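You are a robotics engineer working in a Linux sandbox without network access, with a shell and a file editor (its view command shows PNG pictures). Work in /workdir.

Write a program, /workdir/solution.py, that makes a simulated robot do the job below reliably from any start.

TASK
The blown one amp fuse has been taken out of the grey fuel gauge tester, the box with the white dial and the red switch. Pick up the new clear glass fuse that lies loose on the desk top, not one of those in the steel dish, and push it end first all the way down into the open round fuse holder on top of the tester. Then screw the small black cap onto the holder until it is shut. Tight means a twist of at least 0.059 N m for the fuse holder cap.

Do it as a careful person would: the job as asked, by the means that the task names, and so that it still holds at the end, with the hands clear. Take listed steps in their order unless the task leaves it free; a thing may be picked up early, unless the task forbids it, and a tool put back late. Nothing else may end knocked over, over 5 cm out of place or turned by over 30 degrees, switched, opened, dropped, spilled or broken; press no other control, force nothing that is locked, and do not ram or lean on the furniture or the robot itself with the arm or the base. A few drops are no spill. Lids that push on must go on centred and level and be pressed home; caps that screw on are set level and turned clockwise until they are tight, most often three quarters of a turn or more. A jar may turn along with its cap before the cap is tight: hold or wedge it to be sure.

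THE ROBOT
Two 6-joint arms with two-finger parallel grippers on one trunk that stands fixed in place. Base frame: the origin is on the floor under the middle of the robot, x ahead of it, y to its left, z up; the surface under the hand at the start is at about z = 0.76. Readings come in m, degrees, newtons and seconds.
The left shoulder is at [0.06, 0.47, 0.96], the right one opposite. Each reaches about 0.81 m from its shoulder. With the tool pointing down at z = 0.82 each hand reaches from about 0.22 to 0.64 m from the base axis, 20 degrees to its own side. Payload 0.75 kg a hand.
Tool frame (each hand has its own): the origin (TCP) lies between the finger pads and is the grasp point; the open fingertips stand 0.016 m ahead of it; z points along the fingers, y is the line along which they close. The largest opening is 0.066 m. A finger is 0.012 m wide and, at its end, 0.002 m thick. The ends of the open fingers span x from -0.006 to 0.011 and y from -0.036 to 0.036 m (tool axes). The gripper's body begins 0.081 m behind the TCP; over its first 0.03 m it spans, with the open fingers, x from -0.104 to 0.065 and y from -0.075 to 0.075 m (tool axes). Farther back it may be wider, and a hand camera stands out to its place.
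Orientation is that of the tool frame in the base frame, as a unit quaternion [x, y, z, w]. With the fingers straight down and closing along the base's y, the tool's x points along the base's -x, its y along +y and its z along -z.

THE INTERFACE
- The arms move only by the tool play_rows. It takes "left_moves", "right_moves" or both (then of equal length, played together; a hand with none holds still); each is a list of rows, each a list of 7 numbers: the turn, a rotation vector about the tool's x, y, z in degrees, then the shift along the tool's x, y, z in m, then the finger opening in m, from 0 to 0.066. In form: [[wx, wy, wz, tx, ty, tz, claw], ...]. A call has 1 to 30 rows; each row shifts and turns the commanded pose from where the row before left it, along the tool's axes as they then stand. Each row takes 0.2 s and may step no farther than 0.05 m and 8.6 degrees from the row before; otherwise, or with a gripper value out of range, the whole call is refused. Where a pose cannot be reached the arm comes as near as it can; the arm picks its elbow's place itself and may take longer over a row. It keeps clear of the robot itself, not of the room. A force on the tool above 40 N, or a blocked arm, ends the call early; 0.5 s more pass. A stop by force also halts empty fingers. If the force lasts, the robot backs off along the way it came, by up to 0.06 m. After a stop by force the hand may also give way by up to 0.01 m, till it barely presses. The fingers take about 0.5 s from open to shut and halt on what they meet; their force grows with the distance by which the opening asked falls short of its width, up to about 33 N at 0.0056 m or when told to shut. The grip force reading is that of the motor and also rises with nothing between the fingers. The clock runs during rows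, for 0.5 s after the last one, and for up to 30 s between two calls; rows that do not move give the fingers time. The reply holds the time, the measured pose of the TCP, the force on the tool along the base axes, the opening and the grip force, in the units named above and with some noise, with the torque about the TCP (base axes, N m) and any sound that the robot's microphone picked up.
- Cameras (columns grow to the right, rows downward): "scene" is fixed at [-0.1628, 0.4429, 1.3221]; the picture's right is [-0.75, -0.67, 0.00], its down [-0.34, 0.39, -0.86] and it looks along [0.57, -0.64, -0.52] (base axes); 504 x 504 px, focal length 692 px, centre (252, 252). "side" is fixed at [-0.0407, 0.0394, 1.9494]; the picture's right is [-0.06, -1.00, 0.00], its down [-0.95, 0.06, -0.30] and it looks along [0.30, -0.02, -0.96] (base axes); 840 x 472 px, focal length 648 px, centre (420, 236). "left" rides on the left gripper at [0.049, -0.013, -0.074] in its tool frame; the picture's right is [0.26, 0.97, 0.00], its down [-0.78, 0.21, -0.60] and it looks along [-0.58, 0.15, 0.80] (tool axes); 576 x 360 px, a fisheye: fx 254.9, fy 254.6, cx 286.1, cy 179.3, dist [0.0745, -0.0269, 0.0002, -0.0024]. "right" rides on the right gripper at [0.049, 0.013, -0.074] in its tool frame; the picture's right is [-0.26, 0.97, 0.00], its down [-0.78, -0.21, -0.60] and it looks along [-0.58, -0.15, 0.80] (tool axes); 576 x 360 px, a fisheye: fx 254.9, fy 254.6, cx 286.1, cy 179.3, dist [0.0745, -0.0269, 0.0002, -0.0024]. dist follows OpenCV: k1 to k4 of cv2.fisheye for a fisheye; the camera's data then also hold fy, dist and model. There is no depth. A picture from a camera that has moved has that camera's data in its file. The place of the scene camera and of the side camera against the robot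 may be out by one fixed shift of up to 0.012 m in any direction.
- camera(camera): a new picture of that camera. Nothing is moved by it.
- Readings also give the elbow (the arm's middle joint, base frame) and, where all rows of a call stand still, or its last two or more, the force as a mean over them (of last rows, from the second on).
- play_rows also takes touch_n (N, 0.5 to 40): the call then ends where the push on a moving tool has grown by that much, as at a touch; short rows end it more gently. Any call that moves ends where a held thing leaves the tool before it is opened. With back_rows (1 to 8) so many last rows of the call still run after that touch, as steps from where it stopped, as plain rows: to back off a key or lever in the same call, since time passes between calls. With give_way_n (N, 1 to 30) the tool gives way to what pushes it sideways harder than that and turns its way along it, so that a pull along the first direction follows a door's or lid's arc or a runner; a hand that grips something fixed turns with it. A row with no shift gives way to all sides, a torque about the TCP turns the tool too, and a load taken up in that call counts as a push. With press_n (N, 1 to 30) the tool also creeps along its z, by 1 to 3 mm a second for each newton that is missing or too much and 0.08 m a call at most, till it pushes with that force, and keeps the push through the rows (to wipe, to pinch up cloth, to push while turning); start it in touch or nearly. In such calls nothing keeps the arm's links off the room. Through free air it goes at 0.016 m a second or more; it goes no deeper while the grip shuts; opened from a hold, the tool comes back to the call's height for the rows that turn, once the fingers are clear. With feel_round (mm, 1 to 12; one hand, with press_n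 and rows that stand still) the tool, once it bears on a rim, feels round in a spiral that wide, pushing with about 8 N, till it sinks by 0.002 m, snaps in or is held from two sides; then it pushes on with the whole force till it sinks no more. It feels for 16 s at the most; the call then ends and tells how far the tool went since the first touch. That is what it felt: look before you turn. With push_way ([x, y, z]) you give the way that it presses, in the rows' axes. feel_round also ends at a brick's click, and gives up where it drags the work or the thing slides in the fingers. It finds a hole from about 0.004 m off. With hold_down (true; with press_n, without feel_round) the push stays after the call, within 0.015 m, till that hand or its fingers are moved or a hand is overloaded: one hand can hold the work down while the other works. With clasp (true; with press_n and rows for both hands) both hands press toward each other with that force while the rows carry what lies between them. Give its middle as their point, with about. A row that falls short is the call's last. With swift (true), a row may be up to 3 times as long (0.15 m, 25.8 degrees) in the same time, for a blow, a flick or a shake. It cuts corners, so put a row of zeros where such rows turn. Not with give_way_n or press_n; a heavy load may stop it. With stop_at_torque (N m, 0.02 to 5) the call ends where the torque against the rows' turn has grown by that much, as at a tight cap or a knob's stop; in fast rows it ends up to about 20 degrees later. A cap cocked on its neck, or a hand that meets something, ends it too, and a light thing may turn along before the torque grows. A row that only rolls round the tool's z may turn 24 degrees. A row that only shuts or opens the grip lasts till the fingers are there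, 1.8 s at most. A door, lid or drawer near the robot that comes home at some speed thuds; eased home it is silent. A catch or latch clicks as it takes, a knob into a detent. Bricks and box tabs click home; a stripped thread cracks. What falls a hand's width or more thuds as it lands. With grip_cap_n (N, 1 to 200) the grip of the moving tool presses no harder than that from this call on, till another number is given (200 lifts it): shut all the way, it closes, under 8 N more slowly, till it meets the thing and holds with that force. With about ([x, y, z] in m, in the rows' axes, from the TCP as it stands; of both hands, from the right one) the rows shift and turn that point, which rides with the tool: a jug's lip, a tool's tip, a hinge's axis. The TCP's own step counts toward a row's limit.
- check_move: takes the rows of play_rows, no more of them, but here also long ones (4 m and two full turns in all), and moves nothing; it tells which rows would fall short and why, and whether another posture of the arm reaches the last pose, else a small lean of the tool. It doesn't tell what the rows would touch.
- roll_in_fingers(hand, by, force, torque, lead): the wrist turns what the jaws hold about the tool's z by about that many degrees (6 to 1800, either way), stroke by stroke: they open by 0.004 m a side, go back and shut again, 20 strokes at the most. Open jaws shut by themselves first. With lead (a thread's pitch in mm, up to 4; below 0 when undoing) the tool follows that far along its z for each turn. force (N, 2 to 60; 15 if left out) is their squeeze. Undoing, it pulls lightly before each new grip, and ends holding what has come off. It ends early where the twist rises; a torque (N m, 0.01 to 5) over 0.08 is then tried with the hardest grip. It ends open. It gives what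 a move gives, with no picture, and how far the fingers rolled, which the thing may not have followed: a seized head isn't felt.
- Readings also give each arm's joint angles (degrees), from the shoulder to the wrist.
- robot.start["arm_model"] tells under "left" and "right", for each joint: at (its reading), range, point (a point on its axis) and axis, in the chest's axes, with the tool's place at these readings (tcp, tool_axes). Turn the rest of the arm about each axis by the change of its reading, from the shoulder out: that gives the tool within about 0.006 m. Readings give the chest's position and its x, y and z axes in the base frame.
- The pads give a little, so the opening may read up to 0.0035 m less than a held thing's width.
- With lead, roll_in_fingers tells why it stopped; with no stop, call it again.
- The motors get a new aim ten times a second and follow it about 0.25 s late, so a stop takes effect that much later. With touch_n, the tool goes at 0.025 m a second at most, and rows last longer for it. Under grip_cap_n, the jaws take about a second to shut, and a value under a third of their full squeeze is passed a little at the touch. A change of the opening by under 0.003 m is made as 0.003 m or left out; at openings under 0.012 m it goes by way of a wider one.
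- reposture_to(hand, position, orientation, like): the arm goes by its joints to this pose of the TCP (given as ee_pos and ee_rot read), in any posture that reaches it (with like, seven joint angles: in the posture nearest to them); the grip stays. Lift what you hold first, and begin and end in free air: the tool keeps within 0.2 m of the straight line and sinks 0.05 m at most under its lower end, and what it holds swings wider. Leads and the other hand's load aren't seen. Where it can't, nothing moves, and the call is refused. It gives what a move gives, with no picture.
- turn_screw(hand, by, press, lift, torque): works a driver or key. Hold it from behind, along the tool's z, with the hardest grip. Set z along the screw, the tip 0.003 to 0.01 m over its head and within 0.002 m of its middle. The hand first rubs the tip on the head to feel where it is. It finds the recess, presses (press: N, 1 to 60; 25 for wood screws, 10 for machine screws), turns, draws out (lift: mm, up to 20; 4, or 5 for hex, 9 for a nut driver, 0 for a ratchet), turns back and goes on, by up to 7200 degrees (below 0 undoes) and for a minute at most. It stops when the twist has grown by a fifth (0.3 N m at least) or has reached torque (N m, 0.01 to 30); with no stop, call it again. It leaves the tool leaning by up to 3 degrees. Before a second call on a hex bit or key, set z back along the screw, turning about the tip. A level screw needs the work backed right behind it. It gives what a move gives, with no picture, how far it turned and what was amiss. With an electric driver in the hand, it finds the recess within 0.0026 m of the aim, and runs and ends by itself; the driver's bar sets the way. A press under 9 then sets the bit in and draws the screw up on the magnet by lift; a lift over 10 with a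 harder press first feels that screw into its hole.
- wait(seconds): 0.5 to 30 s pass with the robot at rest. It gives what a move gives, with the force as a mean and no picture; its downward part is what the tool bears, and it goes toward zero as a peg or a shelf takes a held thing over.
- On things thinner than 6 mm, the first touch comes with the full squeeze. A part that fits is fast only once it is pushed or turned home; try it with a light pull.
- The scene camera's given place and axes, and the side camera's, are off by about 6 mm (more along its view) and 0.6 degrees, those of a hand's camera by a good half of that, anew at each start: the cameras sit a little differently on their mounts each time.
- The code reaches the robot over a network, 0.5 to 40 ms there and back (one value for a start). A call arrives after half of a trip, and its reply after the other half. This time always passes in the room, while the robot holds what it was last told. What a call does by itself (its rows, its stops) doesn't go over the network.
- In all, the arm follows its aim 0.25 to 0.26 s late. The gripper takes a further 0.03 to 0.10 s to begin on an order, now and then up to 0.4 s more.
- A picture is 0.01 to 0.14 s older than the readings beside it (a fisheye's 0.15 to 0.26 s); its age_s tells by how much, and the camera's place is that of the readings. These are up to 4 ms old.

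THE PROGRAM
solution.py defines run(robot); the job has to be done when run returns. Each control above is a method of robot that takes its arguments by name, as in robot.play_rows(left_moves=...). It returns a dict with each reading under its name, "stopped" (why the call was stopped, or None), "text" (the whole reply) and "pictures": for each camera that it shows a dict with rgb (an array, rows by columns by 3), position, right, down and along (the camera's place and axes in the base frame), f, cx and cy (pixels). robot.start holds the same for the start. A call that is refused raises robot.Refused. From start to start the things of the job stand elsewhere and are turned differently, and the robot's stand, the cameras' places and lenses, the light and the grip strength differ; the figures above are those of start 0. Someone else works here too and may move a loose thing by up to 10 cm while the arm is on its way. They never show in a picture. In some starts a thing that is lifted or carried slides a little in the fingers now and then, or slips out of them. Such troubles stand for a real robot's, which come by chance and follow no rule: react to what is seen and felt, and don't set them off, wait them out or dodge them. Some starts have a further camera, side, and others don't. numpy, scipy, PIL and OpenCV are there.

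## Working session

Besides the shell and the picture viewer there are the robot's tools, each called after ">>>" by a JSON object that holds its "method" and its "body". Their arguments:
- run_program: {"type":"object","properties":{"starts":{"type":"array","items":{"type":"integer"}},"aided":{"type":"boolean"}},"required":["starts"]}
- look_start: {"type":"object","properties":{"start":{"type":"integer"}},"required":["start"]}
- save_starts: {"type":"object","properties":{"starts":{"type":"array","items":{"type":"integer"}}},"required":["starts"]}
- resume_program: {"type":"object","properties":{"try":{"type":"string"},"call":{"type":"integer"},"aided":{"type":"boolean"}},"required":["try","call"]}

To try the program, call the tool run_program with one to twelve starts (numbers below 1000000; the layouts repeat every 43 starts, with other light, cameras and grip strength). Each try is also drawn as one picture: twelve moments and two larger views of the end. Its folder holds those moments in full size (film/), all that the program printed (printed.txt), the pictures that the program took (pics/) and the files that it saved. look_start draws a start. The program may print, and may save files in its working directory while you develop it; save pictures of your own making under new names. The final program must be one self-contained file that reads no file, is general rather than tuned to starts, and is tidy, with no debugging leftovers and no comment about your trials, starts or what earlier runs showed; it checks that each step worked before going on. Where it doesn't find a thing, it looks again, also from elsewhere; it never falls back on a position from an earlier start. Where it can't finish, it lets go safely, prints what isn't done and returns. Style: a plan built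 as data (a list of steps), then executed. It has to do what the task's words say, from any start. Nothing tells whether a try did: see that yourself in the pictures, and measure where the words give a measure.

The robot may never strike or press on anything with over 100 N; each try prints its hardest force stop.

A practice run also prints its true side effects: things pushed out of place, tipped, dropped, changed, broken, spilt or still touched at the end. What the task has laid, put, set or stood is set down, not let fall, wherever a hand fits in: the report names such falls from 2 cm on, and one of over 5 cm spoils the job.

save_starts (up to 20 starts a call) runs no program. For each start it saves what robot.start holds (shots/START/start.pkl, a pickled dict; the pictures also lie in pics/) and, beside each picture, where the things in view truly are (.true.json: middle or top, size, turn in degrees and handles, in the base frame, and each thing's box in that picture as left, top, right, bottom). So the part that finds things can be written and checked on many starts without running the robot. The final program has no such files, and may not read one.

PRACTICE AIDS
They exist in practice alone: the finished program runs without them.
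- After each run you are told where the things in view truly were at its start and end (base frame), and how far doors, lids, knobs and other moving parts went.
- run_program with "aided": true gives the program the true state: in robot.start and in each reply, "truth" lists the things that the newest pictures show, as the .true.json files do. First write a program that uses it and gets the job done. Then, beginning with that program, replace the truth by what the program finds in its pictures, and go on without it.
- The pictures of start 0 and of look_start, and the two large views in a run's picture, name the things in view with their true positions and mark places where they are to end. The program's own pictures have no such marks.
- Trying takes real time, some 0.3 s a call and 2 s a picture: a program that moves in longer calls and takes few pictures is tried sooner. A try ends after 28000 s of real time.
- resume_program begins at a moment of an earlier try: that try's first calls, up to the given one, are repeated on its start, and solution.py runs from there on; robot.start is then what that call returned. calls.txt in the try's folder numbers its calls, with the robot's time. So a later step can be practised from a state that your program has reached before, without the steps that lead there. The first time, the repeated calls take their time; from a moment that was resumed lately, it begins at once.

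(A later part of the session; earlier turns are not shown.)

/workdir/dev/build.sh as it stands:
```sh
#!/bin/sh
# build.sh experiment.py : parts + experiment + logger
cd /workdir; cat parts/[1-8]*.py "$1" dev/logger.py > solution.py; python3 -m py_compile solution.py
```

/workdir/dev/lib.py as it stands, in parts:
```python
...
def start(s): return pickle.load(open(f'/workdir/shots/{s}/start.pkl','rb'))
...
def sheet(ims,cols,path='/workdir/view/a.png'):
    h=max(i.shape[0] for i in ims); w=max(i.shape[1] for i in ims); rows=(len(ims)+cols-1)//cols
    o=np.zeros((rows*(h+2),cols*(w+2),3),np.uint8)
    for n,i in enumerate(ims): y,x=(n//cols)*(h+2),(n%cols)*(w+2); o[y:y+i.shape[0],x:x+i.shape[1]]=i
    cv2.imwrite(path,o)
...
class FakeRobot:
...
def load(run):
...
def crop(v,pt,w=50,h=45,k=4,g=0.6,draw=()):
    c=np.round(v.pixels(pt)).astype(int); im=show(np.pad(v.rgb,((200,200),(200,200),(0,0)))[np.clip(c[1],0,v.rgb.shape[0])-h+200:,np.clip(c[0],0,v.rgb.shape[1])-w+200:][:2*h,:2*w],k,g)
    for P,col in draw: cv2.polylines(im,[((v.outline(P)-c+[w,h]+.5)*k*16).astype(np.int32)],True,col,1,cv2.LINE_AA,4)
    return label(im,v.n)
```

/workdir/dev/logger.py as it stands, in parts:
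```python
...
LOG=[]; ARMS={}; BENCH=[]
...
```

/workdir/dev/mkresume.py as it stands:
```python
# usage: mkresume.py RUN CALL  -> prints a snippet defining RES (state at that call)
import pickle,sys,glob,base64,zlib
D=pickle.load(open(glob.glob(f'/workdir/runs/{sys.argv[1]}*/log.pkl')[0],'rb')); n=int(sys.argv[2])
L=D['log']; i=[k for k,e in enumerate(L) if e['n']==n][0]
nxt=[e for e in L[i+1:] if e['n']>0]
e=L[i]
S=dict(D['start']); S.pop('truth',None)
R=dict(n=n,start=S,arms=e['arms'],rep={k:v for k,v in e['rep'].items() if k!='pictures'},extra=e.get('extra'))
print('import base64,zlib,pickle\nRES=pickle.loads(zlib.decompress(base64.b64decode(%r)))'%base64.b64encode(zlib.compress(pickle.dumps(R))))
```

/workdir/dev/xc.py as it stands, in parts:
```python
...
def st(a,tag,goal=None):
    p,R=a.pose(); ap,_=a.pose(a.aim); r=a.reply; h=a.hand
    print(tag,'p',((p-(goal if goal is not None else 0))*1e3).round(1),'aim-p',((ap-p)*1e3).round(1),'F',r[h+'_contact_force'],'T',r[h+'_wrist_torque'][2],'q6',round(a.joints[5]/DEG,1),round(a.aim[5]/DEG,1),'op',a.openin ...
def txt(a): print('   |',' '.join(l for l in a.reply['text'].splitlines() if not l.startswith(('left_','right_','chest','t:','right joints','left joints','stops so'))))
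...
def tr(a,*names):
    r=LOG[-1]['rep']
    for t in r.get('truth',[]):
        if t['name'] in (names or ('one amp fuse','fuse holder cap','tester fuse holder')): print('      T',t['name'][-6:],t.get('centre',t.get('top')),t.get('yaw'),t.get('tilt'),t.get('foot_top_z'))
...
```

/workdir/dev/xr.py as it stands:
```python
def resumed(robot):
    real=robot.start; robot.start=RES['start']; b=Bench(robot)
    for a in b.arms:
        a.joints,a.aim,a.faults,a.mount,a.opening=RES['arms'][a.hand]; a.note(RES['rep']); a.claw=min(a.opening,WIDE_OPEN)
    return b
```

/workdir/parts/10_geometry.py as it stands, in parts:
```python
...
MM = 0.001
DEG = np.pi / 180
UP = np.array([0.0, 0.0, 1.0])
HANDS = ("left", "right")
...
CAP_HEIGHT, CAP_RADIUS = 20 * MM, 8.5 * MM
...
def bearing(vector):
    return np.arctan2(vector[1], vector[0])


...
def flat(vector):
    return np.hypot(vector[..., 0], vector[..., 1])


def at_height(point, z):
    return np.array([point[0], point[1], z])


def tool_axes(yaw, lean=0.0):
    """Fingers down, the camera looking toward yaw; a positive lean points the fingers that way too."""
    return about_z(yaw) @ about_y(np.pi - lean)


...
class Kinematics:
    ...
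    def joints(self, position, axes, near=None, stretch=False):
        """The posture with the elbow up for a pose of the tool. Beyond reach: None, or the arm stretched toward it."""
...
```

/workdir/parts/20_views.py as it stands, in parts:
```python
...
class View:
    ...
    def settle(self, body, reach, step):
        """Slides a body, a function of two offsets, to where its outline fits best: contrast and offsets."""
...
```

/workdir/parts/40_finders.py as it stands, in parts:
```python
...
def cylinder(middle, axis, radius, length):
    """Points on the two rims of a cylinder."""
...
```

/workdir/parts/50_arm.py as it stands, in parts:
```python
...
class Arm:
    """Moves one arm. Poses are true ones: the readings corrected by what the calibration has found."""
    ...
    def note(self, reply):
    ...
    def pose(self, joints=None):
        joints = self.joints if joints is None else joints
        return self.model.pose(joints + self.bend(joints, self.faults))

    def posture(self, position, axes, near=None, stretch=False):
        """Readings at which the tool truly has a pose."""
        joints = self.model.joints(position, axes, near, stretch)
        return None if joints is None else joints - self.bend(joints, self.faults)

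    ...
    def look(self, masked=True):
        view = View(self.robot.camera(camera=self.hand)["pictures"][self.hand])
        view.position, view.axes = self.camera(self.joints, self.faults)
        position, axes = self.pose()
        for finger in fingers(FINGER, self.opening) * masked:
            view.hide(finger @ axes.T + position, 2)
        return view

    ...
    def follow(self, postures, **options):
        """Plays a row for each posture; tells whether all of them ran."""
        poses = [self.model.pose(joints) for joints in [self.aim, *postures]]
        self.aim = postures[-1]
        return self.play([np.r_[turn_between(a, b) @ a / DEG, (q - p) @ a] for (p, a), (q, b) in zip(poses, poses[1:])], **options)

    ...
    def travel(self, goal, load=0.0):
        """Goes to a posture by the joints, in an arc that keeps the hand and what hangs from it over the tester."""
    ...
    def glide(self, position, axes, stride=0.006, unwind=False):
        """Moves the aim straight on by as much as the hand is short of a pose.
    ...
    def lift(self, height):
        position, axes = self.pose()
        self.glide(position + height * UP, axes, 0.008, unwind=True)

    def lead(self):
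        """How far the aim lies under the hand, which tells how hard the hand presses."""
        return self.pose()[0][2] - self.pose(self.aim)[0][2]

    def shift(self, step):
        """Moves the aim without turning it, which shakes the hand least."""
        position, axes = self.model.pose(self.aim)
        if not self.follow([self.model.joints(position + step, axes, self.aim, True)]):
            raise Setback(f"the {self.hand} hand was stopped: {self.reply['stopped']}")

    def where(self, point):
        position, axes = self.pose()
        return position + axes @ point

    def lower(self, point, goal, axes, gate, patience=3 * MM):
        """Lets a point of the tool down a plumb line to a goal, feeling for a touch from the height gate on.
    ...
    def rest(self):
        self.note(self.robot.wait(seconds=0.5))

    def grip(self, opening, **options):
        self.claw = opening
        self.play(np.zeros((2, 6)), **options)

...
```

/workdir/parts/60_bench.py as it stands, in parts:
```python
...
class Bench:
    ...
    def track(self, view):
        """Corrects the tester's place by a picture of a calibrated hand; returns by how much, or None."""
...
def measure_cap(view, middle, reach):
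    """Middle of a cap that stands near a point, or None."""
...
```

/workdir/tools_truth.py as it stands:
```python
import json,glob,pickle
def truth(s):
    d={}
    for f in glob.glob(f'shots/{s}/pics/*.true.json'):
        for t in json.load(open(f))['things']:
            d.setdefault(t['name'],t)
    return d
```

View /workdir/view/a.png

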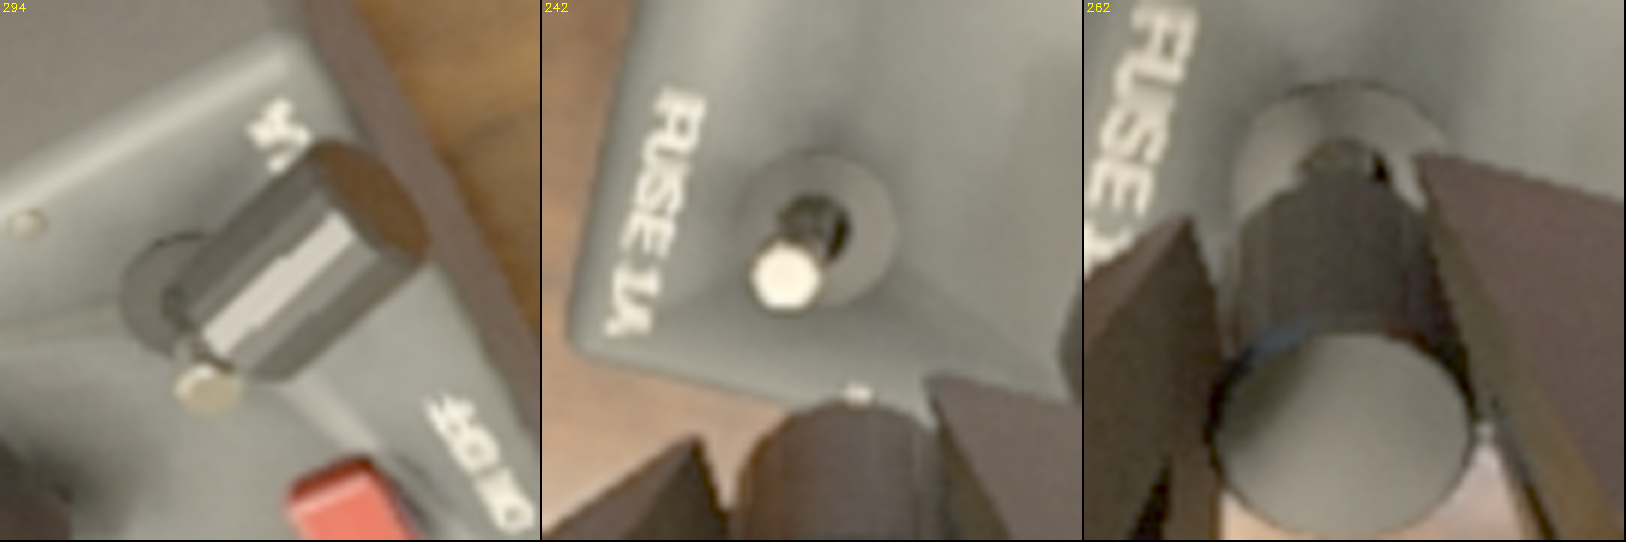

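```bash
cd /workdir; cat > dev/y2.py <<'EOF'
exec(open('dev/lib.py').read())
o=[]
for run in ('016','018'):
  D,V,A=load(run); held=[e['held'] for e in D['log'] if e.get('tag')=='heldcap'][0]; print(run,held*1e3)
  for v in V:
    if v.cam!='right' or not 0.01<v.opening<0.02 or v.n>272: continue
    p,R=v.tool; v.clear[:]=1
    c,x=v.settle(lambda x:cylinder(p+R@(held+np.r_[x,0]),R[:,2],CAP_RADIUS,CAP_HEIGHT),4*MM,0.5*MM)
    c2,x2=v.settle(lambda x:cylinder(p+R@(held+np.r_[x,-0.01]),R[:,2],7.5*MM,1e-5),4*MM,0.5*MM)
    print(v.n,'cap',round(c,2),x*1e3,'top',round(c2,2),x2*1e3, 'belief',(p+R@held)*1e3, v.truth['fuse holder cap']['centre'])
    o.append(crop(v,p+R@held,45,50,4,0.6,[(cylinder(p+R@(held+np.r_[x,0]),R[:,2],CAP_RADIUS,CAP_HEIGHT),(0,255,0)),(cylinder(p+R@(held+np.r_[x2,-0.01]),R[:,2],7.5*MM,1e-5),(0,0,255))]))
    if flat(p-[0.329,0.049,0])<0.05 and p[2]>0.87:
        h=np.array([0.3288,0.0494,0.826]); c,x=v.settle(lambda x:cylinder(h+np.r_[x,0],UP,2.9*MM,1e-5),4*MM,0.5*MM); print('  fuse top',c,x*1e3)
        o.append(crop(v,h,45,50,4,0.6,[(cylinder(h+np.r_[x,0],UP,2.9*MM,1e-5),(0,255,0)),(cylinder(h-0.016*UP,UP,4.2*MM,1e-5),(0,0,255))]))
sheet(o,4)
EOF
python3 dev/y2.py
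```

```text
016 [ 3.08 -0.   11.9 ]
237 cap 0.56 [-0.75 -0.12] top 0.63 [-0.62  0.25] belief [ 445.55 -134.72  770.  ] [0.44, -0.13, 0.77]
240 cap 0.6 [-0.75  0.  ] top 0.76 [-0.62  0.25] belief [ 445.88 -135.23  902.22] [0.44, -0.13, 0.902]
245 cap 0.6 [-0.62  0.12] top 0.64 [-0.75  0.25] belief [354.71  47.81 854.57] [0.346, 0.052, 0.854]
262 cap 0.59 [0.5  0.38] top 0.73 [-0.62  0.  ] belief [328.6   50.06 837.83] [0.32, 0.054, 0.837]
265 cap 0.57 [0.62 0.38] top 0.78 [-0.5   0.12] belief [328.49  49.37 842.19] [0.32, 0.054, 0.842]
267 cap 0.6 [0.5  0.25] top 0.73 [-0.5  0. ] belief [327.51  47.69 840.59] [0.319, 0.052, 0.84]
269 cap 0.6 [0.62 0.38] top 0.74 [-0.62  0.25] belief [325.72  47.57 841.04] [0.318, 0.052, 0.84]
271 cap 0.54 [ 0.62 -0.25] top 0.77 [-0.5   0.25] belief [324.63  47.94 841.44] [0.317, 0.052, 0.841]
018 [ 0.04  0.   11.94]
242 cap 0.65 [-2.12  0.25] top 0.79 [-2.5   0.25] belief [331.39  47.62 883.67] [0.321, 0.05, 0.884]
  fuse top 0.9894707997639974 [-0.62  2.5 ]
262 cap 0.55 [-1.63  0.25] top 0.76 [-2.62  0.12] belief [330.29  51.44 836.1 ] [0.321, 0.054, 0.836]
```

View /workdir/view/a.png

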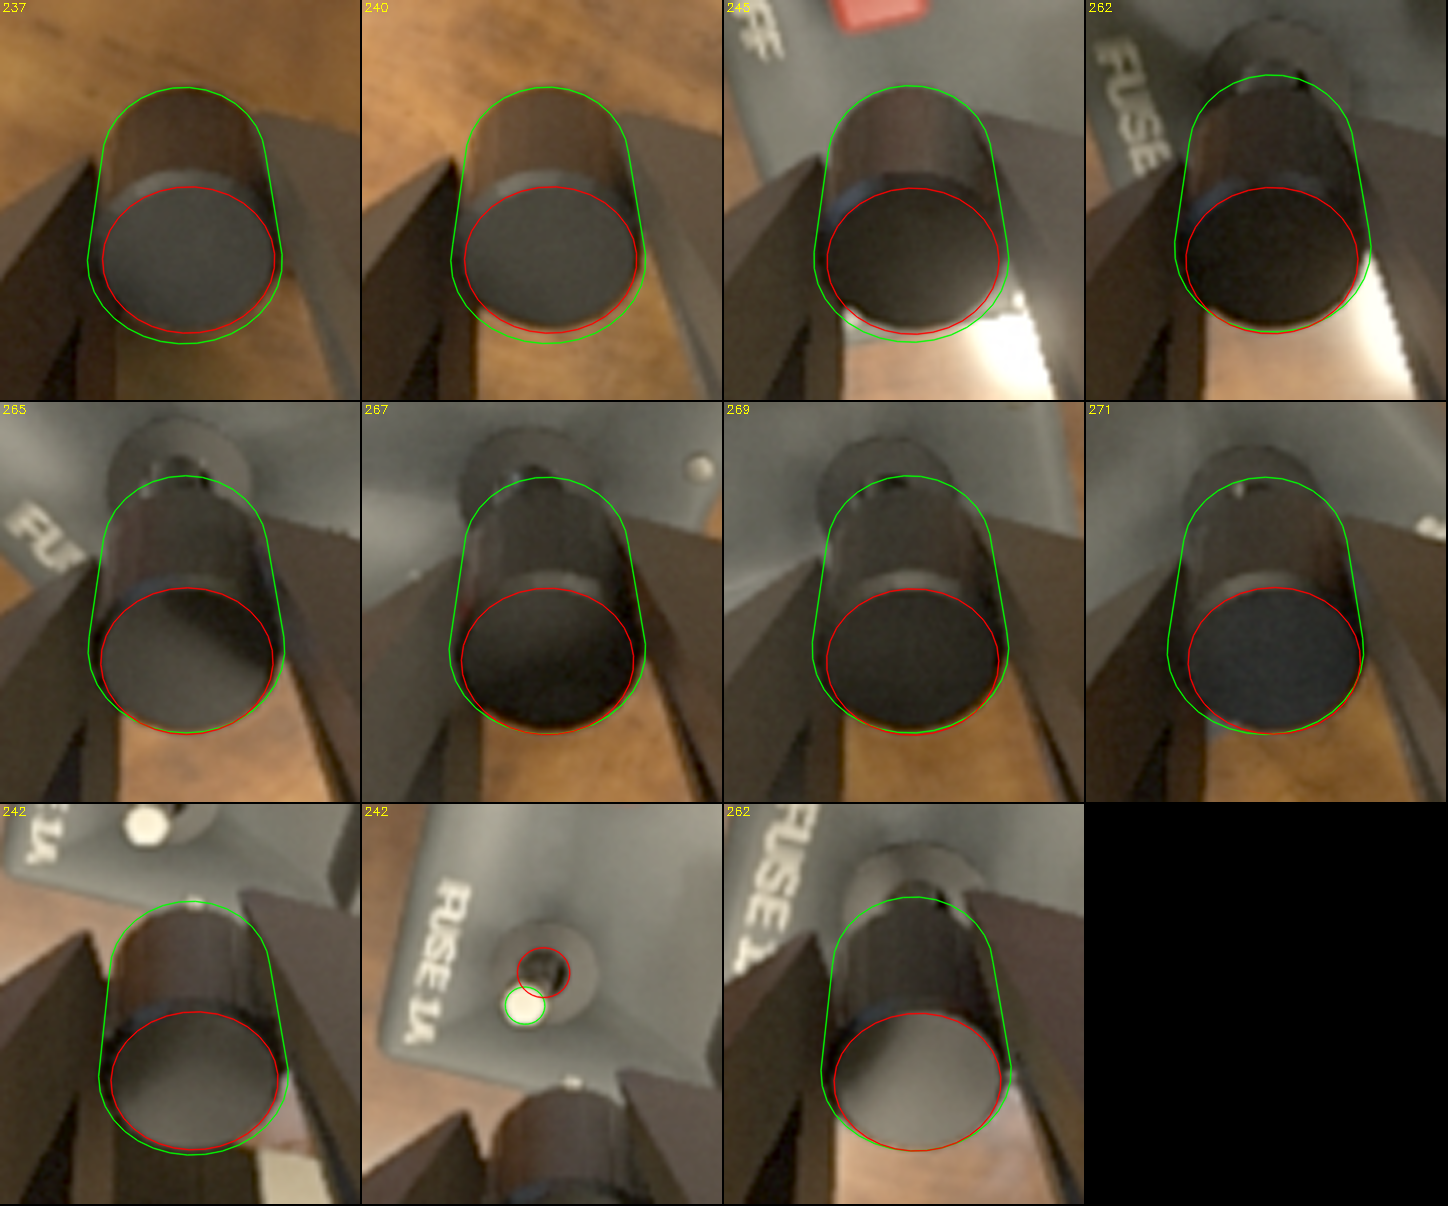

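```bash
cd /workdir; cat > dev/x11.py <<'EOF'
def pth(a,pt,g,n0):
    P=[a.pose(e['arms'][a.hand][0]) for e in LOG[n0:] if e['call']=='play_rows']+[a.pose()]
    print('   path',' '.join('(%.1f %.1f %.1f)'%tuple((p+R@pt-g)*1e3) for p,R in P[-24:]))
def run(robot):
    b=resumed(robot); a=b.arms[1]; b.holder=np.array([0.3286,0.049,0.81]); b.yaw=3.12; print(b.yaw, b.track(a.look()), b.holder)
    c=np.array([0.4457,-0.1349,0.77])
    axes=tool_axes(bearing(c-a.model.shoulder)); grip=np.array([3.4,0,13])*MM
    a.claw=0.04; a.travel(a.posture(c+0.13*UP,axes)); a.glide(c+0.04*UP-axes@grip,axes,0.015); a.rest(); c,_=measure_cap(a.look(),c,0.02); print('cap',c)
    n=len(LOG); a.lower(grip,c,axes,c[2]); a.grip(0.0); st(a,'shut',c-axes@grip)
    p,R=a.pose(); held=(c-p)@R*[1,0,1]; print('held',held*1e3); note('heldcap',held=held)
    a.lift(0.02); a.lift(0.11)
    axes=min((tool_axes(y) for y in np.arange(0,360,10)*DEG),key=lambda R:abs(a.posture(b.holder+0.03*UP,R)[5]+150*DEG)); yaw=bearing(-axes[:,0])
    foot=held+[0,0,CAP_HEIGHT/2]
    a.travel(a.posture(b.holder+0.06*UP-axes@foot,axes),0.02)
    for k in range(4):
        a.rest(); v=a.look(); print('track',b.track(v)); v.clear[:]=1; p,R=a.pose()
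        s,x=v.settle(lambda x:cylinder(p+R@(held+np.r_[x,-0.01]),R[:,2],7.3*MM,1e-5),4*MM,0.5*MM); held=held+np.r_[x,0]; foot=held+[0,0,CAP_HEIGHT/2]; print('cap in hand',s,held*1e3)
        s,x=v.settle(lambda x:cylinder(b.holder+np.r_[x,0.016],UP,2.9*MM,1e-5),4*MM,0.5*MM); print('fuse top',s,x*1e3)
        g=b.holder; n=len(LOG); r=a.lower(foot,g+np.r_[x,0.011],axes,g[2]+0.016); pth(a,foot,g,n); print(r)
        if r: break
        for i in range(4): a.lift(0.01)
    else: return
    for i in range(14):
        a.shift(at_height((g-a.where(foot))*0.3,-1.4*MM)); st(a,'down',g-a.pose()[1]@foot)
        if a.where(foot)[2]-g[2]<0.003 and a.lead()>0.009: break
    a.look(); tr(a)
    for i in range(10):
        a.follow([a.aim+[0,0,0,0,0,15*DEG*k] for k in (1,2)],stop_at_torque=0.08); st(a,'turn',g-a.pose()[1]@foot); txt(a)
        s=a.reply['stopped']; a.look(); tr(a,'fuse holder cap','tester fuse holder')
        if s: break
    a.grip(0.03); a.look(); tr(a)
    for k in range(2):
        a.note(robot.roll_in_fingers(hand=a.hand,by=360,force=15,torque=0.07,lead=1.0)); st(a,'roll',g-a.pose()[1]@foot); txt(a); a.look(); tr(a)
EOF
cat dev/res.py dev/xc.py dev/xr.py dev/x11.py > /tmp/e.py; dev/build.sh /tmp/e.py
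```

```text
(no output)
```

>>> {"method": "resume_program", "body": {"try": "015_start2", "call": 210, "aided": true}}

```text
start 2: the program ran to its end; ended at 421 s after 166 calls; force stops 0; side effects: tester was pushed out of place; tester/cap is still touched; picture: runs/019_start2/film.png
truly, at the start (base frame, m): one amp fuse middle [0.37, -0.11, 0.763], turned -90.0 degrees; tester fuse holder top [0.321, 0.052, 0.794], turned 180.0 degrees; fuel gauge tester middle [0.373, 0.024, 0.795], turned 180.0 degrees; tester switch middle [0.362, 0.052, 0.814], turned to -10.0 degrees (shut -10.0, open 10.0); fuel gauge needle middle [0.421, 0.034, 0.812], turned to -0.0 degrees (shut 0.0, open 100.0); tester battery middle [0.418, -0.019, 0.796], turned 180.0 degrees; fuse holder cap middle [0.44, -0.13, 0.77], turned -90.0 degrees; test probe middle [0.514, 0.212, 0.768], turned 108.0 degrees; test probe middle [0.539, 0.203, 0.768], turned 104.0 degrees; smoked five amp fuse middle [0.61, -0.138, 0.767], turned -90.0 degrees; five amp fuse middle [0.61, -0.114, 0.767], turned -85.0 degrees; fuse dish middle [0.61, -0.115, 0.77], turned -90.0 degrees; fifteen amp fuse middle [0.614, -0.126, 0.767], turned -95.0 degrees; black lead plug middle [0.61, 0.252, 0.797], turned -70.0 degrees; red lead plug middle [0.628, 0.22, 0.797], turned -70.0 degrees; smoked one amp fuse middle [0.635, -0.12, 0.767], turned 0.0 degrees
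truly, at the end (base frame, m): tester fuse holder top [0.32, 0.055, 0.794], turned 69.0 degrees; fuel gauge tester middle [0.275, 0.017, 0.795], turned 69.0 degrees; fuse holder cap middle [0.32, 0.055, 0.821], turned 167.0 degrees; tester switch middle [0.306, 0.017, 0.814], turned to -10.0 degrees (shut -10.0, open 10.0); fuel gauge needle middle [0.268, -0.032, 0.812], turned to 0.0 degrees (shut 0.0, open 100.0); tester battery middle [0.219, -0.01, 0.796], turned 69.0 degrees; test probe middle [0.514, 0.212, 0.768], turned 108.0 degrees; test probe middle [0.539, 0.203, 0.768], turned 104.0 degrees; five amp fuse middle [0.61, -0.114, 0.767], turned -85.0 degrees; fuse dish middle [0.61, -0.115, 0.77], turned -90.0 degrees; fifteen amp fuse middle [0.614, -0.126, 0.767], turned -95.0 degrees; smoked five amp fuse middle [0.61, -0.138, 0.767], turned -90.0 degrees; red lead plug middle [0.628, 0.22, 0.797], turned -70.0 degrees; black lead plug middle [0.61, 0.252, 0.797], turned -70.0 degrees; smoked one amp fuse middle [0.635, -0.12, 0.767], turned 0.0 degrees; multimeter dial middle [0.663, 0.255, 0.801], turned to 0.0 degrees (shut 0.0, open 135.0)
truly, parts that move: tester switch turns from -10 (shut) to 10 (open) degrees: -10 at the start, -10 to -10 on the way, -10 at the end; fuel gauge needle turns from 0 (shut) to 100 (open) degrees: -0 at the start, -0 to -0 on the way, 0 at the end; multimeter dial turns from 0 (shut) to 135 (open) degrees: 0 at the start, 0 to 0 on the way, 0 at the end
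 6.0] T 0.05 q6 -57.7 -57.9 op 0.0151 23.8 
   | 
      T holder [0.319, 0.049, 0.794] -179.0 None None
      T er cap [0.319, 0.049, 0.821] 8.0 1 [0.811, 0.832]
turn p [-3.7 -6.6  1.4] aim-p [-1.8 -2.3 -8.7] F [0.4, 0.6, 7.3] T 0.03 q6 -28.0 -27.9 op 0.0151 23.9 
   | 
      T holder [0.318, 0.047, 0.794] -178.0 None None
      T er cap [0.317, 0.047, 0.821] -22.0 1 [0.811, 0.831]
turn p [-5.1 -6.9  1.3] aim-p [-3.  -1.3 -8.5] F [-8.2, -18.4, 3.6] T 0.01 q6 1.9 2.1 op 0.0151 24.1 
   | 
      T holder [0.316, 0.046, 0.794] -177.0 None None
      T er cap [0.316, 0.046, 0.821] -52.0 0 [0.811, 0.831]
turn p [-5.6 -5.8  1.1] aim-p [-4.3 -0.5 -8.3] F [2.1, 2.1, 7.9] T 0.18 q6 31.2 32.1 op 0.015 24.0 
   | 
      T holder [0.316, 0.047, 0.794] -178.0 None None
      T er cap [0.316, 0.047, 0.821] -81.0 0 [0.811, 0.831]
turn p [-7.8 -1.7  0.9] aim-p [-2.7 -2.  -8.1] F [-5.3, -11.1, 4.9] T 0.22 q6 61.1 62.1 op 0.0151 23.6 
   | 
      T holder [0.314, 0.051, 0.794] 155.0 None None
      T er cap [0.314, 0.051, 0.821] -108.0 0 [0.811, 0.831]
turn p [-7.7  0.7  0.8] aim-p [-2.  -1.8 -8. ] F [-4.3, -8.1, 6.7] T 0.25 q6 91.4 92.1 op 0.0151 24.1 
   | 
      T holder [0.314, 0.053, 0.794] 126.0 None None
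      T er cap [0.314, 0.053, 0.821] -137.0 0 [0.811, 0.831]
turn p [-5.9  2.9  0.8] aim-p [-1.8 -2.2 -8. ] F [-13.8, -25.8, 5.3] T 0.23 q6 121.1 122.1 op 0.0152 23.9 
   | 
      T holder [0.315, 0.055, 0.794] 97.0 None None
      T er cap [0.315, 0.055, 0.821] -166.0 0 [0.811, 0.831]
turn p [-3.4  4.3  0.6] aim-p [-1.7 -3.  -7.8] F [3.7, 5.6, 7.4] T 0.25 q6 151.3 152.1 op 0.0155 23.4 
   | 
      T holder [0.317, 0.057, 0.794] 70.0 None None
      T er cap [0.317, 0.057, 0.821] 168.0 0 [0.811, 0.831]
      T holder [0.317, 0.057, 0.794] 70.0 None None
      T er cap [0.317, 0.057, 0.821] 168.0 0 [0.811, 0.831]
roll p [-0.   3.9  7.1] aim-p [ -3.5  -3.3 -14.3] F [-7.3, -11.7, -1.3] T 0.02 q6 175.4 152.1 op 0.0161 13.9 the arm has no room for the strokes
   | fingers rolled: 2.0 strokes: 3 stopped: the arm has no room for the strokes
      T holder [0.32, 0.055, 0.794] 69.0 None None
      T er cap [0.32, 0.055, 0.821] 167.0 0 [0.811, 0.831]
roll p [-2.  -1.  -3.2] aim-p [-1.7  1.5 -4. ] F [-1.1, 0.8, 0.5] T -0.01 q6 175.5 152.1 op 0.0158 13.3 the arm has no room for the strokes
   | fingers rolled: 2.0 strokes: 3 stopped: the arm has no room for the strokes
      T holder [0.32, 0.055, 0.794] 69.0 None None
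      T er cap [0.32, 0.055, 0.821] 167.0 0 [0.811, 0.831]
```

```bash
cd /workdir; cat runs/019_start2/printed.txt | cut -c1-520
```

```text
3.12 [ 0.0008  0.0003 -0.0002] [0.3294 0.0493 0.8098]
cap [ 0.4456 -0.1349  0.77  ]
shut p [ 1.4  1.5 -0.4] aim-p [ 1.1 -1.  -3.5] F [-3.2, -2.4, 5.6] T 0.02 q6 0.0 -0.1 op 0.0159 24.1 
held [ 5.401  -0.     12.6313]
track [-0.0008  0.0003  0.0004]
cap in hand 0.6389781951904296 [ 4.526   0.25   12.6313]
fuse top 0.9886692682902019 [-0.5    2.375]
   path (1.1 -1.5 63.9) (0.4 1.0 51.8) (0.5 2.8 50.2) (0.4 2.0 42.7) (-0.1 2.0 39.7) (0.4 2.9 38.0) (-0.0 2.0 33.4) (0.3 2.9 32.9) (0.0 2.8 31.0) (-0.2 3.0 28.3) (-0.7 2.6 24.9) (-1.4 2.0 21.3) (-2.1 1.1 17.5) (-2.1 1.0 17.1) (-2.1 1.1 17.2) (-2.0 1.5 17.1) (-1.8 1.6 17.0) (-1.4 2.2 16.9) (-0.9 2.8 16.6) (-0.6 3.1 16.5)
False
track [-0.0003 -0.0002  0.    ]
cap in hand 0.6964923858642578 [ 4.526   0.375  12.6313]
fuse top 0.9518891016642252 [0.5  2.75]
   path (-1.4 2.2 47.4) (-0.0 5.2 42.6) (-0.6 3.8 37.1) (0.6 3.8 37.0) (0.2 2.7 32.4) (0.1 2.5 29.4) (0.3 2.5 29.4) (0.1 1.9 25.9) (0.2 1.9 26.2) (-0.2 2.3 26.6) (0.4 2.8 27.4) (1.1 4.0 29.1) (1.4 4.8 27.4) (0.2 2.2 19.9) (0.2 2.1 19.7) (0.3 2.4 20.0) (0.8 3.2 20.3) (1.3 3.7 20.3) (1.4 4.0 20.4) (0.7 2.5 15.4) (0.7 2.4 14.4) (0.8 2.4 14.5) (1.1 3.1 15.0) (1.7 3.9 15.0)
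False
track [ 0.0002 -0.0001  0.0001]
cap in hand 0.7253494262695312 [ 5.026   0.375  12.6313]
fuse top 0.9797391255696615 [0.25 2.25]
   path (0.4 1.3 47.3) (-0.2 0.9 35.0) (0.2 1.7 33.8) (-0.1 3.1 31.2) (0.1 3.9 30.8) (-0.3 3.6 26.4) (-0.1 3.6 25.6) (-0.9 2.6 21.4) (-1.1 1.6 18.7) (-0.4 2.4 18.6) (0.7 2.0 18.5) (1.2 1.5 15.8) (1.1 1.2 15.5) (1.2 1.2 15.4) (1.4 2.1 15.4)
False
track [0.0001 0.0003 0.0002]
cap in hand 0.7048049290974935 [ 5.151   0.375  12.6313]
fuse top 0.975299580891927 [0.125 2.375]
   path (0.8 1.1 54.8) (2.0 3.3 47.8) (2.3 4.0 42.7) (1.1 1.5 31.1) (-0.0 1.6 28.3) (0.3 2.0 26.6) (-0.1 1.5 23.9) (-0.3 1.7 24.0) (-0.3 2.3 25.1) (-0.1 2.9 25.2) (0.0 3.4 24.8) (0.0 3.3 22.5) (0.1 3.2 21.0) (0.1 3.2 19.6) (0.2 3.2 19.0) (-0.0 2.4 16.7) (-0.2 1.9 14.5) (-0.1 2.1 14.4) (-0.3 1.6 11.7) (-0.1 2.0 11.5) (0.2 2.8 11.4)
True
down p [0.3 2.3 9.9] aim-p [-0.9 -1.1  1.1] F [7.5, 15.1, 4.2] T -0.05 q6 -147.5 -147.6 op 0.015 24.1 
down p [-0.6  0.4  4.3] aim-p [-0.2 -0.   5.2] F [10.0, 21.0, 1.8] T 0.0 q6 -147.5 -147.7 op 0.015 24.0 
down p [-0.4 -0.7  2.4] aim-p [-0.2  0.9  5.7] F [14.1, 27.1, 4.5] T -0.06 q6 -147.5 -147.7 op 0.015 24.1 
down p [-0.4 -0.7  2.4] aim-p [-0.1  1.1  4.4] F [4.6, 11.1, 2.1] T -0.02 q6 -147.5 -147.7 op 0.015 23.6 
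down p [-0.3 -0.6  2.5] aim-p [-0.   1.2  2.9] F [7.7, 13.1, 3.0] T 0.0 q6 -147.5 -147.7 op 0.015 23.7 
down p [-0.4 -0.4  2.4] aim-p [0.1 1.2 1.5] F [-4.3, -7.8, 2.0] T -0.02 q6 -147.5 -147.7 op 0.015 24.3 
down p [-0.4  0.1  2.2] aim-p [0.2 0.9 0.4] F [2.3, 4.7, 3.9] T -0.04 q6 -147.5 -147.7 op 0.015 24.0 
down p [0.1 1.1 2.3] aim-p [-0.1 -0.  -1.2] F [4.8, 10.0, 5.6] T -0.04 q6 -147.6 -147.7 op 0.015 23.8 
down p [0.3 1.5 2.3] aim-p [-0.3 -0.7 -2.5] F [7.7, 16.7, 7.9] T -0.01 q6 -147.6 -147.8 op 0.015 23.9 
down p [0.5 1.8 2.3] aim-p [-0.6 -1.4 -3.9] F [11.3, 23.4, 11.0] T 0.01 q6 -147.6 -147.8 op 0.015 24.2 
down p [0.6 1.6 2.2] aim-p [-0.8 -1.7 -5.2] F [10.2, 22.7, 12.4] T -0.01 q6 -147.6 -147.8 op 0.015 24.1 
down p [0.8 1.9 2.1] aim-p [-1.1 -2.5 -6.5] F [9.6, 21.0, 13.0] T -0.02 q6 -147.6 -147.8 op 0.015 24.1 
down p [0.9 2.  2.2] aim-p [-1.4 -3.  -8. ] F [10.5, 22.3, 13.5] T -0.03 q6 -147.6 -147.8 op 0.015 23.8 
down p [0.9 2.  2.1] aim-p [-1.7 -3.6 -9.3] F [10.0, 20.9, 13.4] T -0.04 q6 -147.7 -147.9 op 0.015 23.8 
      T holder [0.321, 0.055, 0.794] 179.0 None None
      T er cap [0.321, 0.055, 0.822] 98.0 0 [0.812, 0.832]
turn p [0.6 1.4 2. ] aim-p [-0.7 -5.3 -9.1] F [13.4, 25.2, 11.7] T 0.05 q6 -118.0 -117.9 op 0.0151 23.8 
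   | 
      T holder [0.321, 0.055, 0.794] 179.0 None None
      T er cap [0.321, 0.055, 0.822] 69.0 1 [0.812, 0.832]
turn p [-0.6 -1.9  1.8] aim-p [-0.4 -4.6 -9. ] F [4.1, 10.3, 7.3] T 0.08 q6 -88.1 -87.9 op 0.0151 23.5 
   | 
      T holder [0.32, 0.052, 0.794] -180.0 None None
      T er cap [0.32, 0.052, 0.822] 39.0 1 [0.811, 0.832]
turn p [-2.2 -4.7  1.7] aim-p [-0.8 -3.7 -8.9] F [-0.1, 2.2, 6.0] T 0.05 q6 -57.7 -57.9 op 0.0151 23.8 
   | 
      T holder [0.319, 0.049, 0.794] -179.0 None None
      T er cap [0.319, 0.049, 0.821] 8.0 1 [0.811, 0.832]
turn p [-3.7 -6.6  1.4] aim-p [-1.8 -2.3 -8.7] F [0.4, 0.6, 7.3] T 0.03 q6 -28.0 -27.9 op 0.0151 23.9 
   | 
      T holder [0.318, 0.047, 0.794] -178.0 None None
      T er cap [0.317, 0.047, 0.821] -22.0 1 [0.811, 0.831]
turn p [-5.1 -6.9  1.3] aim-p [-3.  -1.3 -8.5] F [-8.2, -18.4, 3.6] T 0.01 q6 1.9 2.1 op 0.0151 24.1 
   | 
      T holder [0.316, 0.046, 0.794] -177.0 None None
      T er cap [0.316, 0.046, 0.821] -52.0 0 [0.811, 0.831]
turn p [-5.6 -5.8  1.1] aim-p [-4.3 -0.5 -8.3] F [2.1, 2.1, 7.9] T 0.18 q6 31.2 32.1 op 0.015 24.0 
   | 
      T holder [0.316, 0.047, 0.794] -178.0 None None
      T er cap [0.316, 0.047, 0.821] -81.0 0 [0.811, 0.831]
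turn p [-7.8 -1.7  0.9] aim-p [-2.7 -2.  -8.1] F [-5.3, -11.1, 4.9] T 0.22 q6 61.1 62.1 op 0.0151 23.6 
   | 
      T holder [0.314, 0.051, 0.794] 155.0 None None
      T er cap [0.314, 0.051, 0.821] -108.0 0 [0.811, 0.831]
turn p [-7.7  0.7  0.8] aim-p [-2.  -1.8 -8. ] F [-4.3, -8.1, 6.7] T 0.25 q6 91.4 92.1 op 0.0151 24.1 
   | 
      T holder [0.314, 0.053, 0.794] 126.0 None None
      T er cap [0.314, 0.053, 0.821] -137.0 0 [0.811, 0.831]
turn p [-5.9  2.9  0.8] aim-p [-1.8 -2.2 -8. ] F [-13.8, -25.8, 5.3] T 0.23 q6 121.1 122.1 op 0.0152 23.9 
   | 
      T holder [0.315, 0.055, 0.794] 97.0 None None
      T er cap [0.315, 0.055, 0.821] -166.0 0 [0.811, 0.831]
turn p [-3.4  4.3  0.6] aim-p [-1.7 -3.  -7.8] F [3.7, 5.6, 7.4] T 0.25 q6 151.3 152.1 op 0.0155 23.4 
   | 
      T holder [0.317, 0.057, 0.794] 70.0 None None
      T er cap [0.317, 0.057, 0.821] 168.0 0 [0.811, 0.831]
      T holder [0.317, 0.057, 0.794] 70.0 None None
      T er cap [0.317, 0.057, 0.821] 168.0 0 [0.811, 0.831]
roll p [-0.   3.9  7.1] aim-p [ -3.5  -3.3 -14.3] F [-7.3, -11.7, -1.3] T 0.02 q6 175.4 152.1 op 0.0161 13.9 the arm has no room for the strokes
   | fingers rolled: 2.0 strokes: 3 stopped: the arm has no room for the strokes
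      T holder [0.32, 0.055, 0.794] 69.0 None None
      T er cap [0.32, 0.055, 0.821] 167.0 0 [0.811, 0.831]
roll p [-2.  -1.  -3.2] aim-p [-1.7  1.5 -4. ] F [-1.1, 0.8, 0.5] T -0.01 q6 175.5 152.1 op 0.0158 13.3 the arm has no room for the strokes
   | fingers rolled: 2.0 strokes: 3 stopped: the arm has no room for the strokes
      T holder [0.32, 0.055, 0.794] 69.0 None None
      T er cap [0.32, 0.055, 0.821] 167.0 0 [0.811, 0.831]
```

```bash
cd /workdir; cat tools_truth.py; cat > dev/y3.py <<'EOF'
exec(open('dev/lib.py').read())
for s in range(30):
    S=start(s); T=truth(s); fr=FakeRobot(S); A=[Arm(fr,h) for h in HANDS]
    h=np.array(T['tester fuse holder'].get('top')); h[2]=0.81; f=np.array(T['one amp fuse']['centre']); c=np.array(T['fuse holder cap']['centre'])
    def bend(a,p):
        q=a.model.joints(p,tool_axes(0.0)); return -1 if q is None else round(q[2]/DEG-11.2)
    print(s,'holder',h[:2]*1e3,T['tester fuse holder']['yaw'],'r',[round(flat(h-a.model.shoulder),3) for a in A],'bend seat',[bend(a,h+0.025*UP) for a in A],'+50',[bend(a,h+0.075*UP) for a in A],'fuse',f[:2]*1e3,T['one amp fuse']['yaw'],'cap r',[round(flat(c-a.model.shoulder),3) for a in A],'side' in S['pictures'])
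EOF
python3 dev/y3.py | sed 's/np.float64//g'
```

```text
import json,glob,pickle
def truth(s):
    d={}
    for f in glob.glob(f'shots/{s}/pics/*.true.json'):
        for t in json.load(open(f))['things']:
            d.setdefault(t['name'],t)
    return d
0 holder [288.  33.] -102.0 r [(0.493), (0.552)] bend seat [69, 46] +50 [66, 42] fuse [370. -60.] -90.0 cap r [(0.669), (0.545)] True
1 holder [412. 127.] 52.0 r [(0.491), (0.693)] bend seat [70, -1] +50 [66, -1] fuse [370. -60.] -90.0 cap r [(0.669), (0.545)] True
2 holder [321.  52.] 180.0 r [(0.493), (0.584)] bend seat [69, 28] +50 [66, 20] fuse [ 370. -110.] -90.0 cap r [(0.71), (0.51)] True
3 holder [350.  76.] -163.0 r [(0.489), (0.618)] bend seat [70, -1] +50 [67, -1] fuse [ 420. -110.] -90.0 cap r [(0.738), (0.548)] True
4 holder [338.  18.] -101.0 r [(0.531), (0.562)] bend seat [56, 42] +50 [52, 37] fuse [ 370. -110.] -90.0 cap r [(0.71), (0.51)] True
5 holder [437.  57.] -90.0 r [(0.559), (0.648)] bend seat [43, -1] +50 [38, -1] fuse [ 420. -110.] -90.0 cap r [(0.738), (0.548)] True
6 holder [296.  21.] -112.0 r [(0.507), (0.545)] bend seat [64, 50] +50 [61, 45] fuse [ 370. -110.] -90.0 cap r [(0.71), (0.51)] True
7 holder [436.  54.] 46.0 r [(0.561), (0.645)] bend seat [42, -1] +50 [37, -1] fuse [ 420. -110.] -90.0 cap r [(0.738), (0.548)] True
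8 holder [350.  22.] -111.0 r [(0.534), (0.571)] bend seat [54, 36] +50 [50, 30] fuse [370. -60.] -90.0 cap r [(0.669), (0.545)] True
9 holder [394. 140.] 94.0 r [(0.47), (0.695)] bend seat [77, -1] +50 [73, -1] fuse [ 420. -110.] -90.0 cap r [(0.738), (0.548)] True
10 holder [408.  92.] 88.0 r [(0.514), (0.661)] bend seat [62, -1] +50 [58, -1] fuse [420. -60.] -90.0 cap r [(0.698), (0.581)] True
11 holder [342.  52.] 92.0 r [(0.504), (0.593)] bend seat [65, 19] +50 [62, -1] fuse [ 370. -110.] -90.0 cap r [(0.71), (0.51)] True
12 holder [430.  73.] -27.0 r [(0.543), (0.657)] bend seat [51, -1] +50 [46, -1] fuse [ 420. -110.] -90.0 cap r [(0.738), (0.548)] True
13 holder [384.  42.] -12.0 r [(0.537), (0.606)] bend seat [53, -1] +50 [49, -1] fuse [ 370. -160.] -90.0 cap r [(0.753), (0.478)] True
14 holder [382. 136.] 83.0 r [(0.464), (0.686)] bend seat [78, -1] +50 [75, -1] fuse [370. -60.] -90.0 cap r [(0.669), (0.545)] True
15 holder [363.  20.] -104.0 r [(0.543), (0.576)] bend seat [51, 33] +50 [47, 27] fuse [370. -60.] -90.0 cap r [(0.669), (0.545)] True
16 holder [454. -24.] -81.0 r [(0.632), (0.595)] bend seat [-1, 16] +50 [-1, -1] fuse [ 370. -110.] -90.0 cap r [(0.71), (0.51)] True
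17 holder [302.  58.] -175.0 r [(0.478), (0.581)] bend seat [74, 30] +50 [71, 23] fuse [ 420. -110.] -90.0 cap r [(0.738), (0.548)] True
18 holder [334.  70.] -177.0 r [(0.485), (0.606)] bend seat [72, -1] +50 [69, -1] fuse [ 370. -160.] -90.0 cap r [(0.753), (0.478)] True
19 holder [371.  72.] 12.0 r [(0.505), (0.625)] bend seat [65, -1] +50 [62, -1] fuse [370. -60.] -90.0 cap r [(0.669), (0.545)] True
20 holder [370.  34.] -143.0 r [(0.535), (0.592)] bend seat [54, 20] +50 [50, 7] fuse [ 370. -110.] -90.0 cap r [(0.71), (0.51)] True
21 holder [437. 122.] 16.0 r [(0.513), (0.702)] bend seat [62, -1] +50 [59, -1] fuse [420. -10.] -90.0 cap r [(0.659), (0.615)] True
22 holder [453.  60.] 3.0 r [(0.568), (0.66)] bend seat [38, -1] +50 [33, -1] fuse [420. -10.] -90.0 cap r [(0.659), (0.615)] True
23 holder [391. 162.] 132.0 r [(0.452), (0.713)] bend seat [82, -1] +50 [79, -1] fuse [ 420. -110.] -90.0 cap r [(0.738), (0.548)] True
24 holder [372. 100.] -177.0 r [(0.484), (0.65)] bend seat [72, -1] +50 [69, -1] fuse [ 420. -110.] -90.0 cap r [(0.738), (0.548)] True
25 holder [391.  53.] -85.0 r [(0.532), (0.619)] bend seat [55, -1] +50 [51, -1] fuse [ 420. -110.] -90.0 cap r [(0.738), (0.548)] True
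26 holder [330. 314.] 45.0 r [(0.312), (0.829)] bend seat [116, -1] +50 [113, -1] fuse [339. 255.] -45.0 cap r [(0.387), (0.834)] True
27 holder [433. 184.] 63.0 r [(0.47), (0.753)] bend seat [76, -1] +50 [73, -1] fuse [370. -60.] -90.0 cap r [(0.669), (0.545)] True
28 holder [447. 154.] 97.0 r [(0.5), (0.734)] bend seat [67, -1] +50 [64, -1] fuse [ 370. -160.] -90.0 cap r [(0.753), (0.478)] True
29 holder [448.  59.] 100.0 r [(0.565), (0.656)] bend seat [40, -1] +50 [34, -1] fuse [ 370. -110.] -90.0 cap r [(0.71), (0.51)] True
```

```bash
cd /workdir; python3 - <<'EOF'
import pickle
D=pickle.load(open('runs/019_start2/log.pkl','rb'))
for e in D['log'][-42:]:
    if e['n']>0: print(e['n'],e['call'],e['who'][:3],e['rep'].get('right_joint angles',[0]*7)[6],e['rep'].get('right_wrist_torque'))
EOF
```

```text
335 play_rows ['play', 'follow', 'shift'] -147.5 [-0.31, 0.2, 0.0]
336 play_rows ['play', 'follow', 'shift'] -147.5 [-0.3, 0.24, -0.05]
337 play_rows ['play', 'follow', 'shift'] -147.5 [-0.28, 0.15, 0.0]
338 play_rows ['play', 'follow', 'shift'] -147.5 [-0.27, 0.04, -0.06]
339 play_rows ['play', 'follow', 'shift'] -147.5 [-0.16, 0.03, -0.02]
340 play_rows ['play', 'follow', 'shift'] -147.5 [-0.34, 0.13, 0.0]
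341 play_rows ['play', 'follow', 'shift'] -147.5 [-0.28, 0.06, -0.02]
342 play_rows ['play', 'follow', 'shift'] -147.5 [-0.38, 0.09, -0.04]
343 play_rows ['play', 'follow', 'shift'] -147.6 [-0.42, 0.2, -0.04]
344 play_rows ['play', 'follow', 'shift'] -147.6 [-0.49, 0.15, -0.01]
345 play_rows ['play', 'follow', 'shift'] -147.6 [-0.5, 0.14, 0.01]
346 play_rows ['play', 'follow', 'shift'] -147.6 [-0.49, 0.09, -0.01]
347 play_rows ['play', 'follow', 'shift'] -147.6 [-0.49, 0.1, -0.02]
348 play_rows ['play', 'follow', 'shift'] -147.6 [-0.47, 0.13, -0.03]
349 play_rows ['play', 'follow', 'shift'] -147.7 [-0.49, 0.08, -0.04]
350 camera ['look', 'run', 'run'] 0 None
351 play_rows ['play', 'follow', 'run'] -118.0 [-0.34, 0.11, 0.05]
352 camera ['look', 'run', 'run'] 0 None
353 play_rows ['play', 'follow', 'run'] -88.1 [-0.34, -0.04, 0.08]
354 camera ['look', 'run', 'run'] 0 None
355 play_rows ['play', 'follow', 'run'] -57.7 [0.1, -0.22, 0.05]
356 camera ['look', 'run', 'run'] 0 None
357 play_rows ['play', 'follow', 'run'] -28.0 [-0.38, 0.22, 0.03]
358 camera ['look', 'run', 'run'] 0 None
359 play_rows ['play', 'follow', 'run'] 1.9 [0.07, 0.05, 0.01]
360 camera ['look', 'run', 'run'] 0 None
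361 play_rows ['play', 'follow', 'run'] 31.2 [-0.34, 0.05, 0.18]
362 camera ['look', 'run', 'run'] 0 None
363 play_rows ['play', 'follow', 'run'] 61.1 [0.27, -0.16, 0.22]
364 camera ['look', 'run', 'run'] 0 None
365 play_rows ['play', 'follow', 'run'] 91.4 [0.05, -0.06, 0.25]
366 camera ['look', 'run', 'run'] 0 None
367 play_rows ['play', 'follow', 'run'] 121.1 [0.18, -0.19, 0.23]
368 camera ['look', 'run', 'run'] 0 None
369 play_rows ['play', 'follow', 'run'] 151.3 [-0.08, 0.01, 0.25]
370 camera ['look', 'run', 'run'] 0 None
371 play_rows ['play', 'grip', 'run'] 151.2 [-0.36, 0.08, 0.05]
372 camera ['look', 'run', 'run'] 0 None
373 roll_in_fingers ['run', 'run', '<module>'] 175.4 [0.32, -0.3, 0.02]
374 camera ['look', 'run', 'run'] 0 None
375 roll_in_fingers ['run', 'run', '<module>'] 175.5 [0.06, -0.19, -0.01]
376 camera ['look', 'run', 'run'] 0 None
```

```bash
cd /workdir; python3 dev/mkresume.py 019 357 > dev/res.py
cat > dev/x12.py <<'EOF'
def run(robot):
    b=resumed(robot); a=b.arms[1]; a.claw=0; b.holder=np.array([0.3286,0.049,0.81]); g=b.holder; foot=np.array([5.1,0.4,22.6])*MM
    a.look(); tr(a,'fuse holder cap','tester fuse holder')
    for i in range(22):
        a.follow([a.aim+[0,0,0,0,0,3*DEG]]); r=a.reply; print(round(a.aim[5]/DEG,1),'lead',round((a.aim[5]-a.joints[5])/DEG,2),'T',r['right_wrist_torque'][2], r['stopped'] or '')
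        if i%4==3: a.look(); tr(a,'fuse holder cap','tester fuse holder')
    for i in range(3): a.rest(); print('rest',a.reply['right_wrist_torque'])
    for i in range(5): a.shift(-5*MM*UP); st(a,'press',g-a.pose()[1]@foot)
    for i in range(4):
        a.follow([a.aim+[0,0,0,0,0,3*DEG]]); st(a,'hard',g-a.pose()[1]@foot); txt(a)
    a.look(); tr(a,'fuse holder cap','tester fuse holder')
    for i in range(5): a.shift(5*MM*UP)
    a.grip(0.03); a.look(); tr(a); a.lift(0.03)
EOF
cat dev/res.py dev/xc.py dev/xr.py dev/x12.py > /tmp/e.py; dev/build.sh /tmp/e.py
```

```text
(no output)
```

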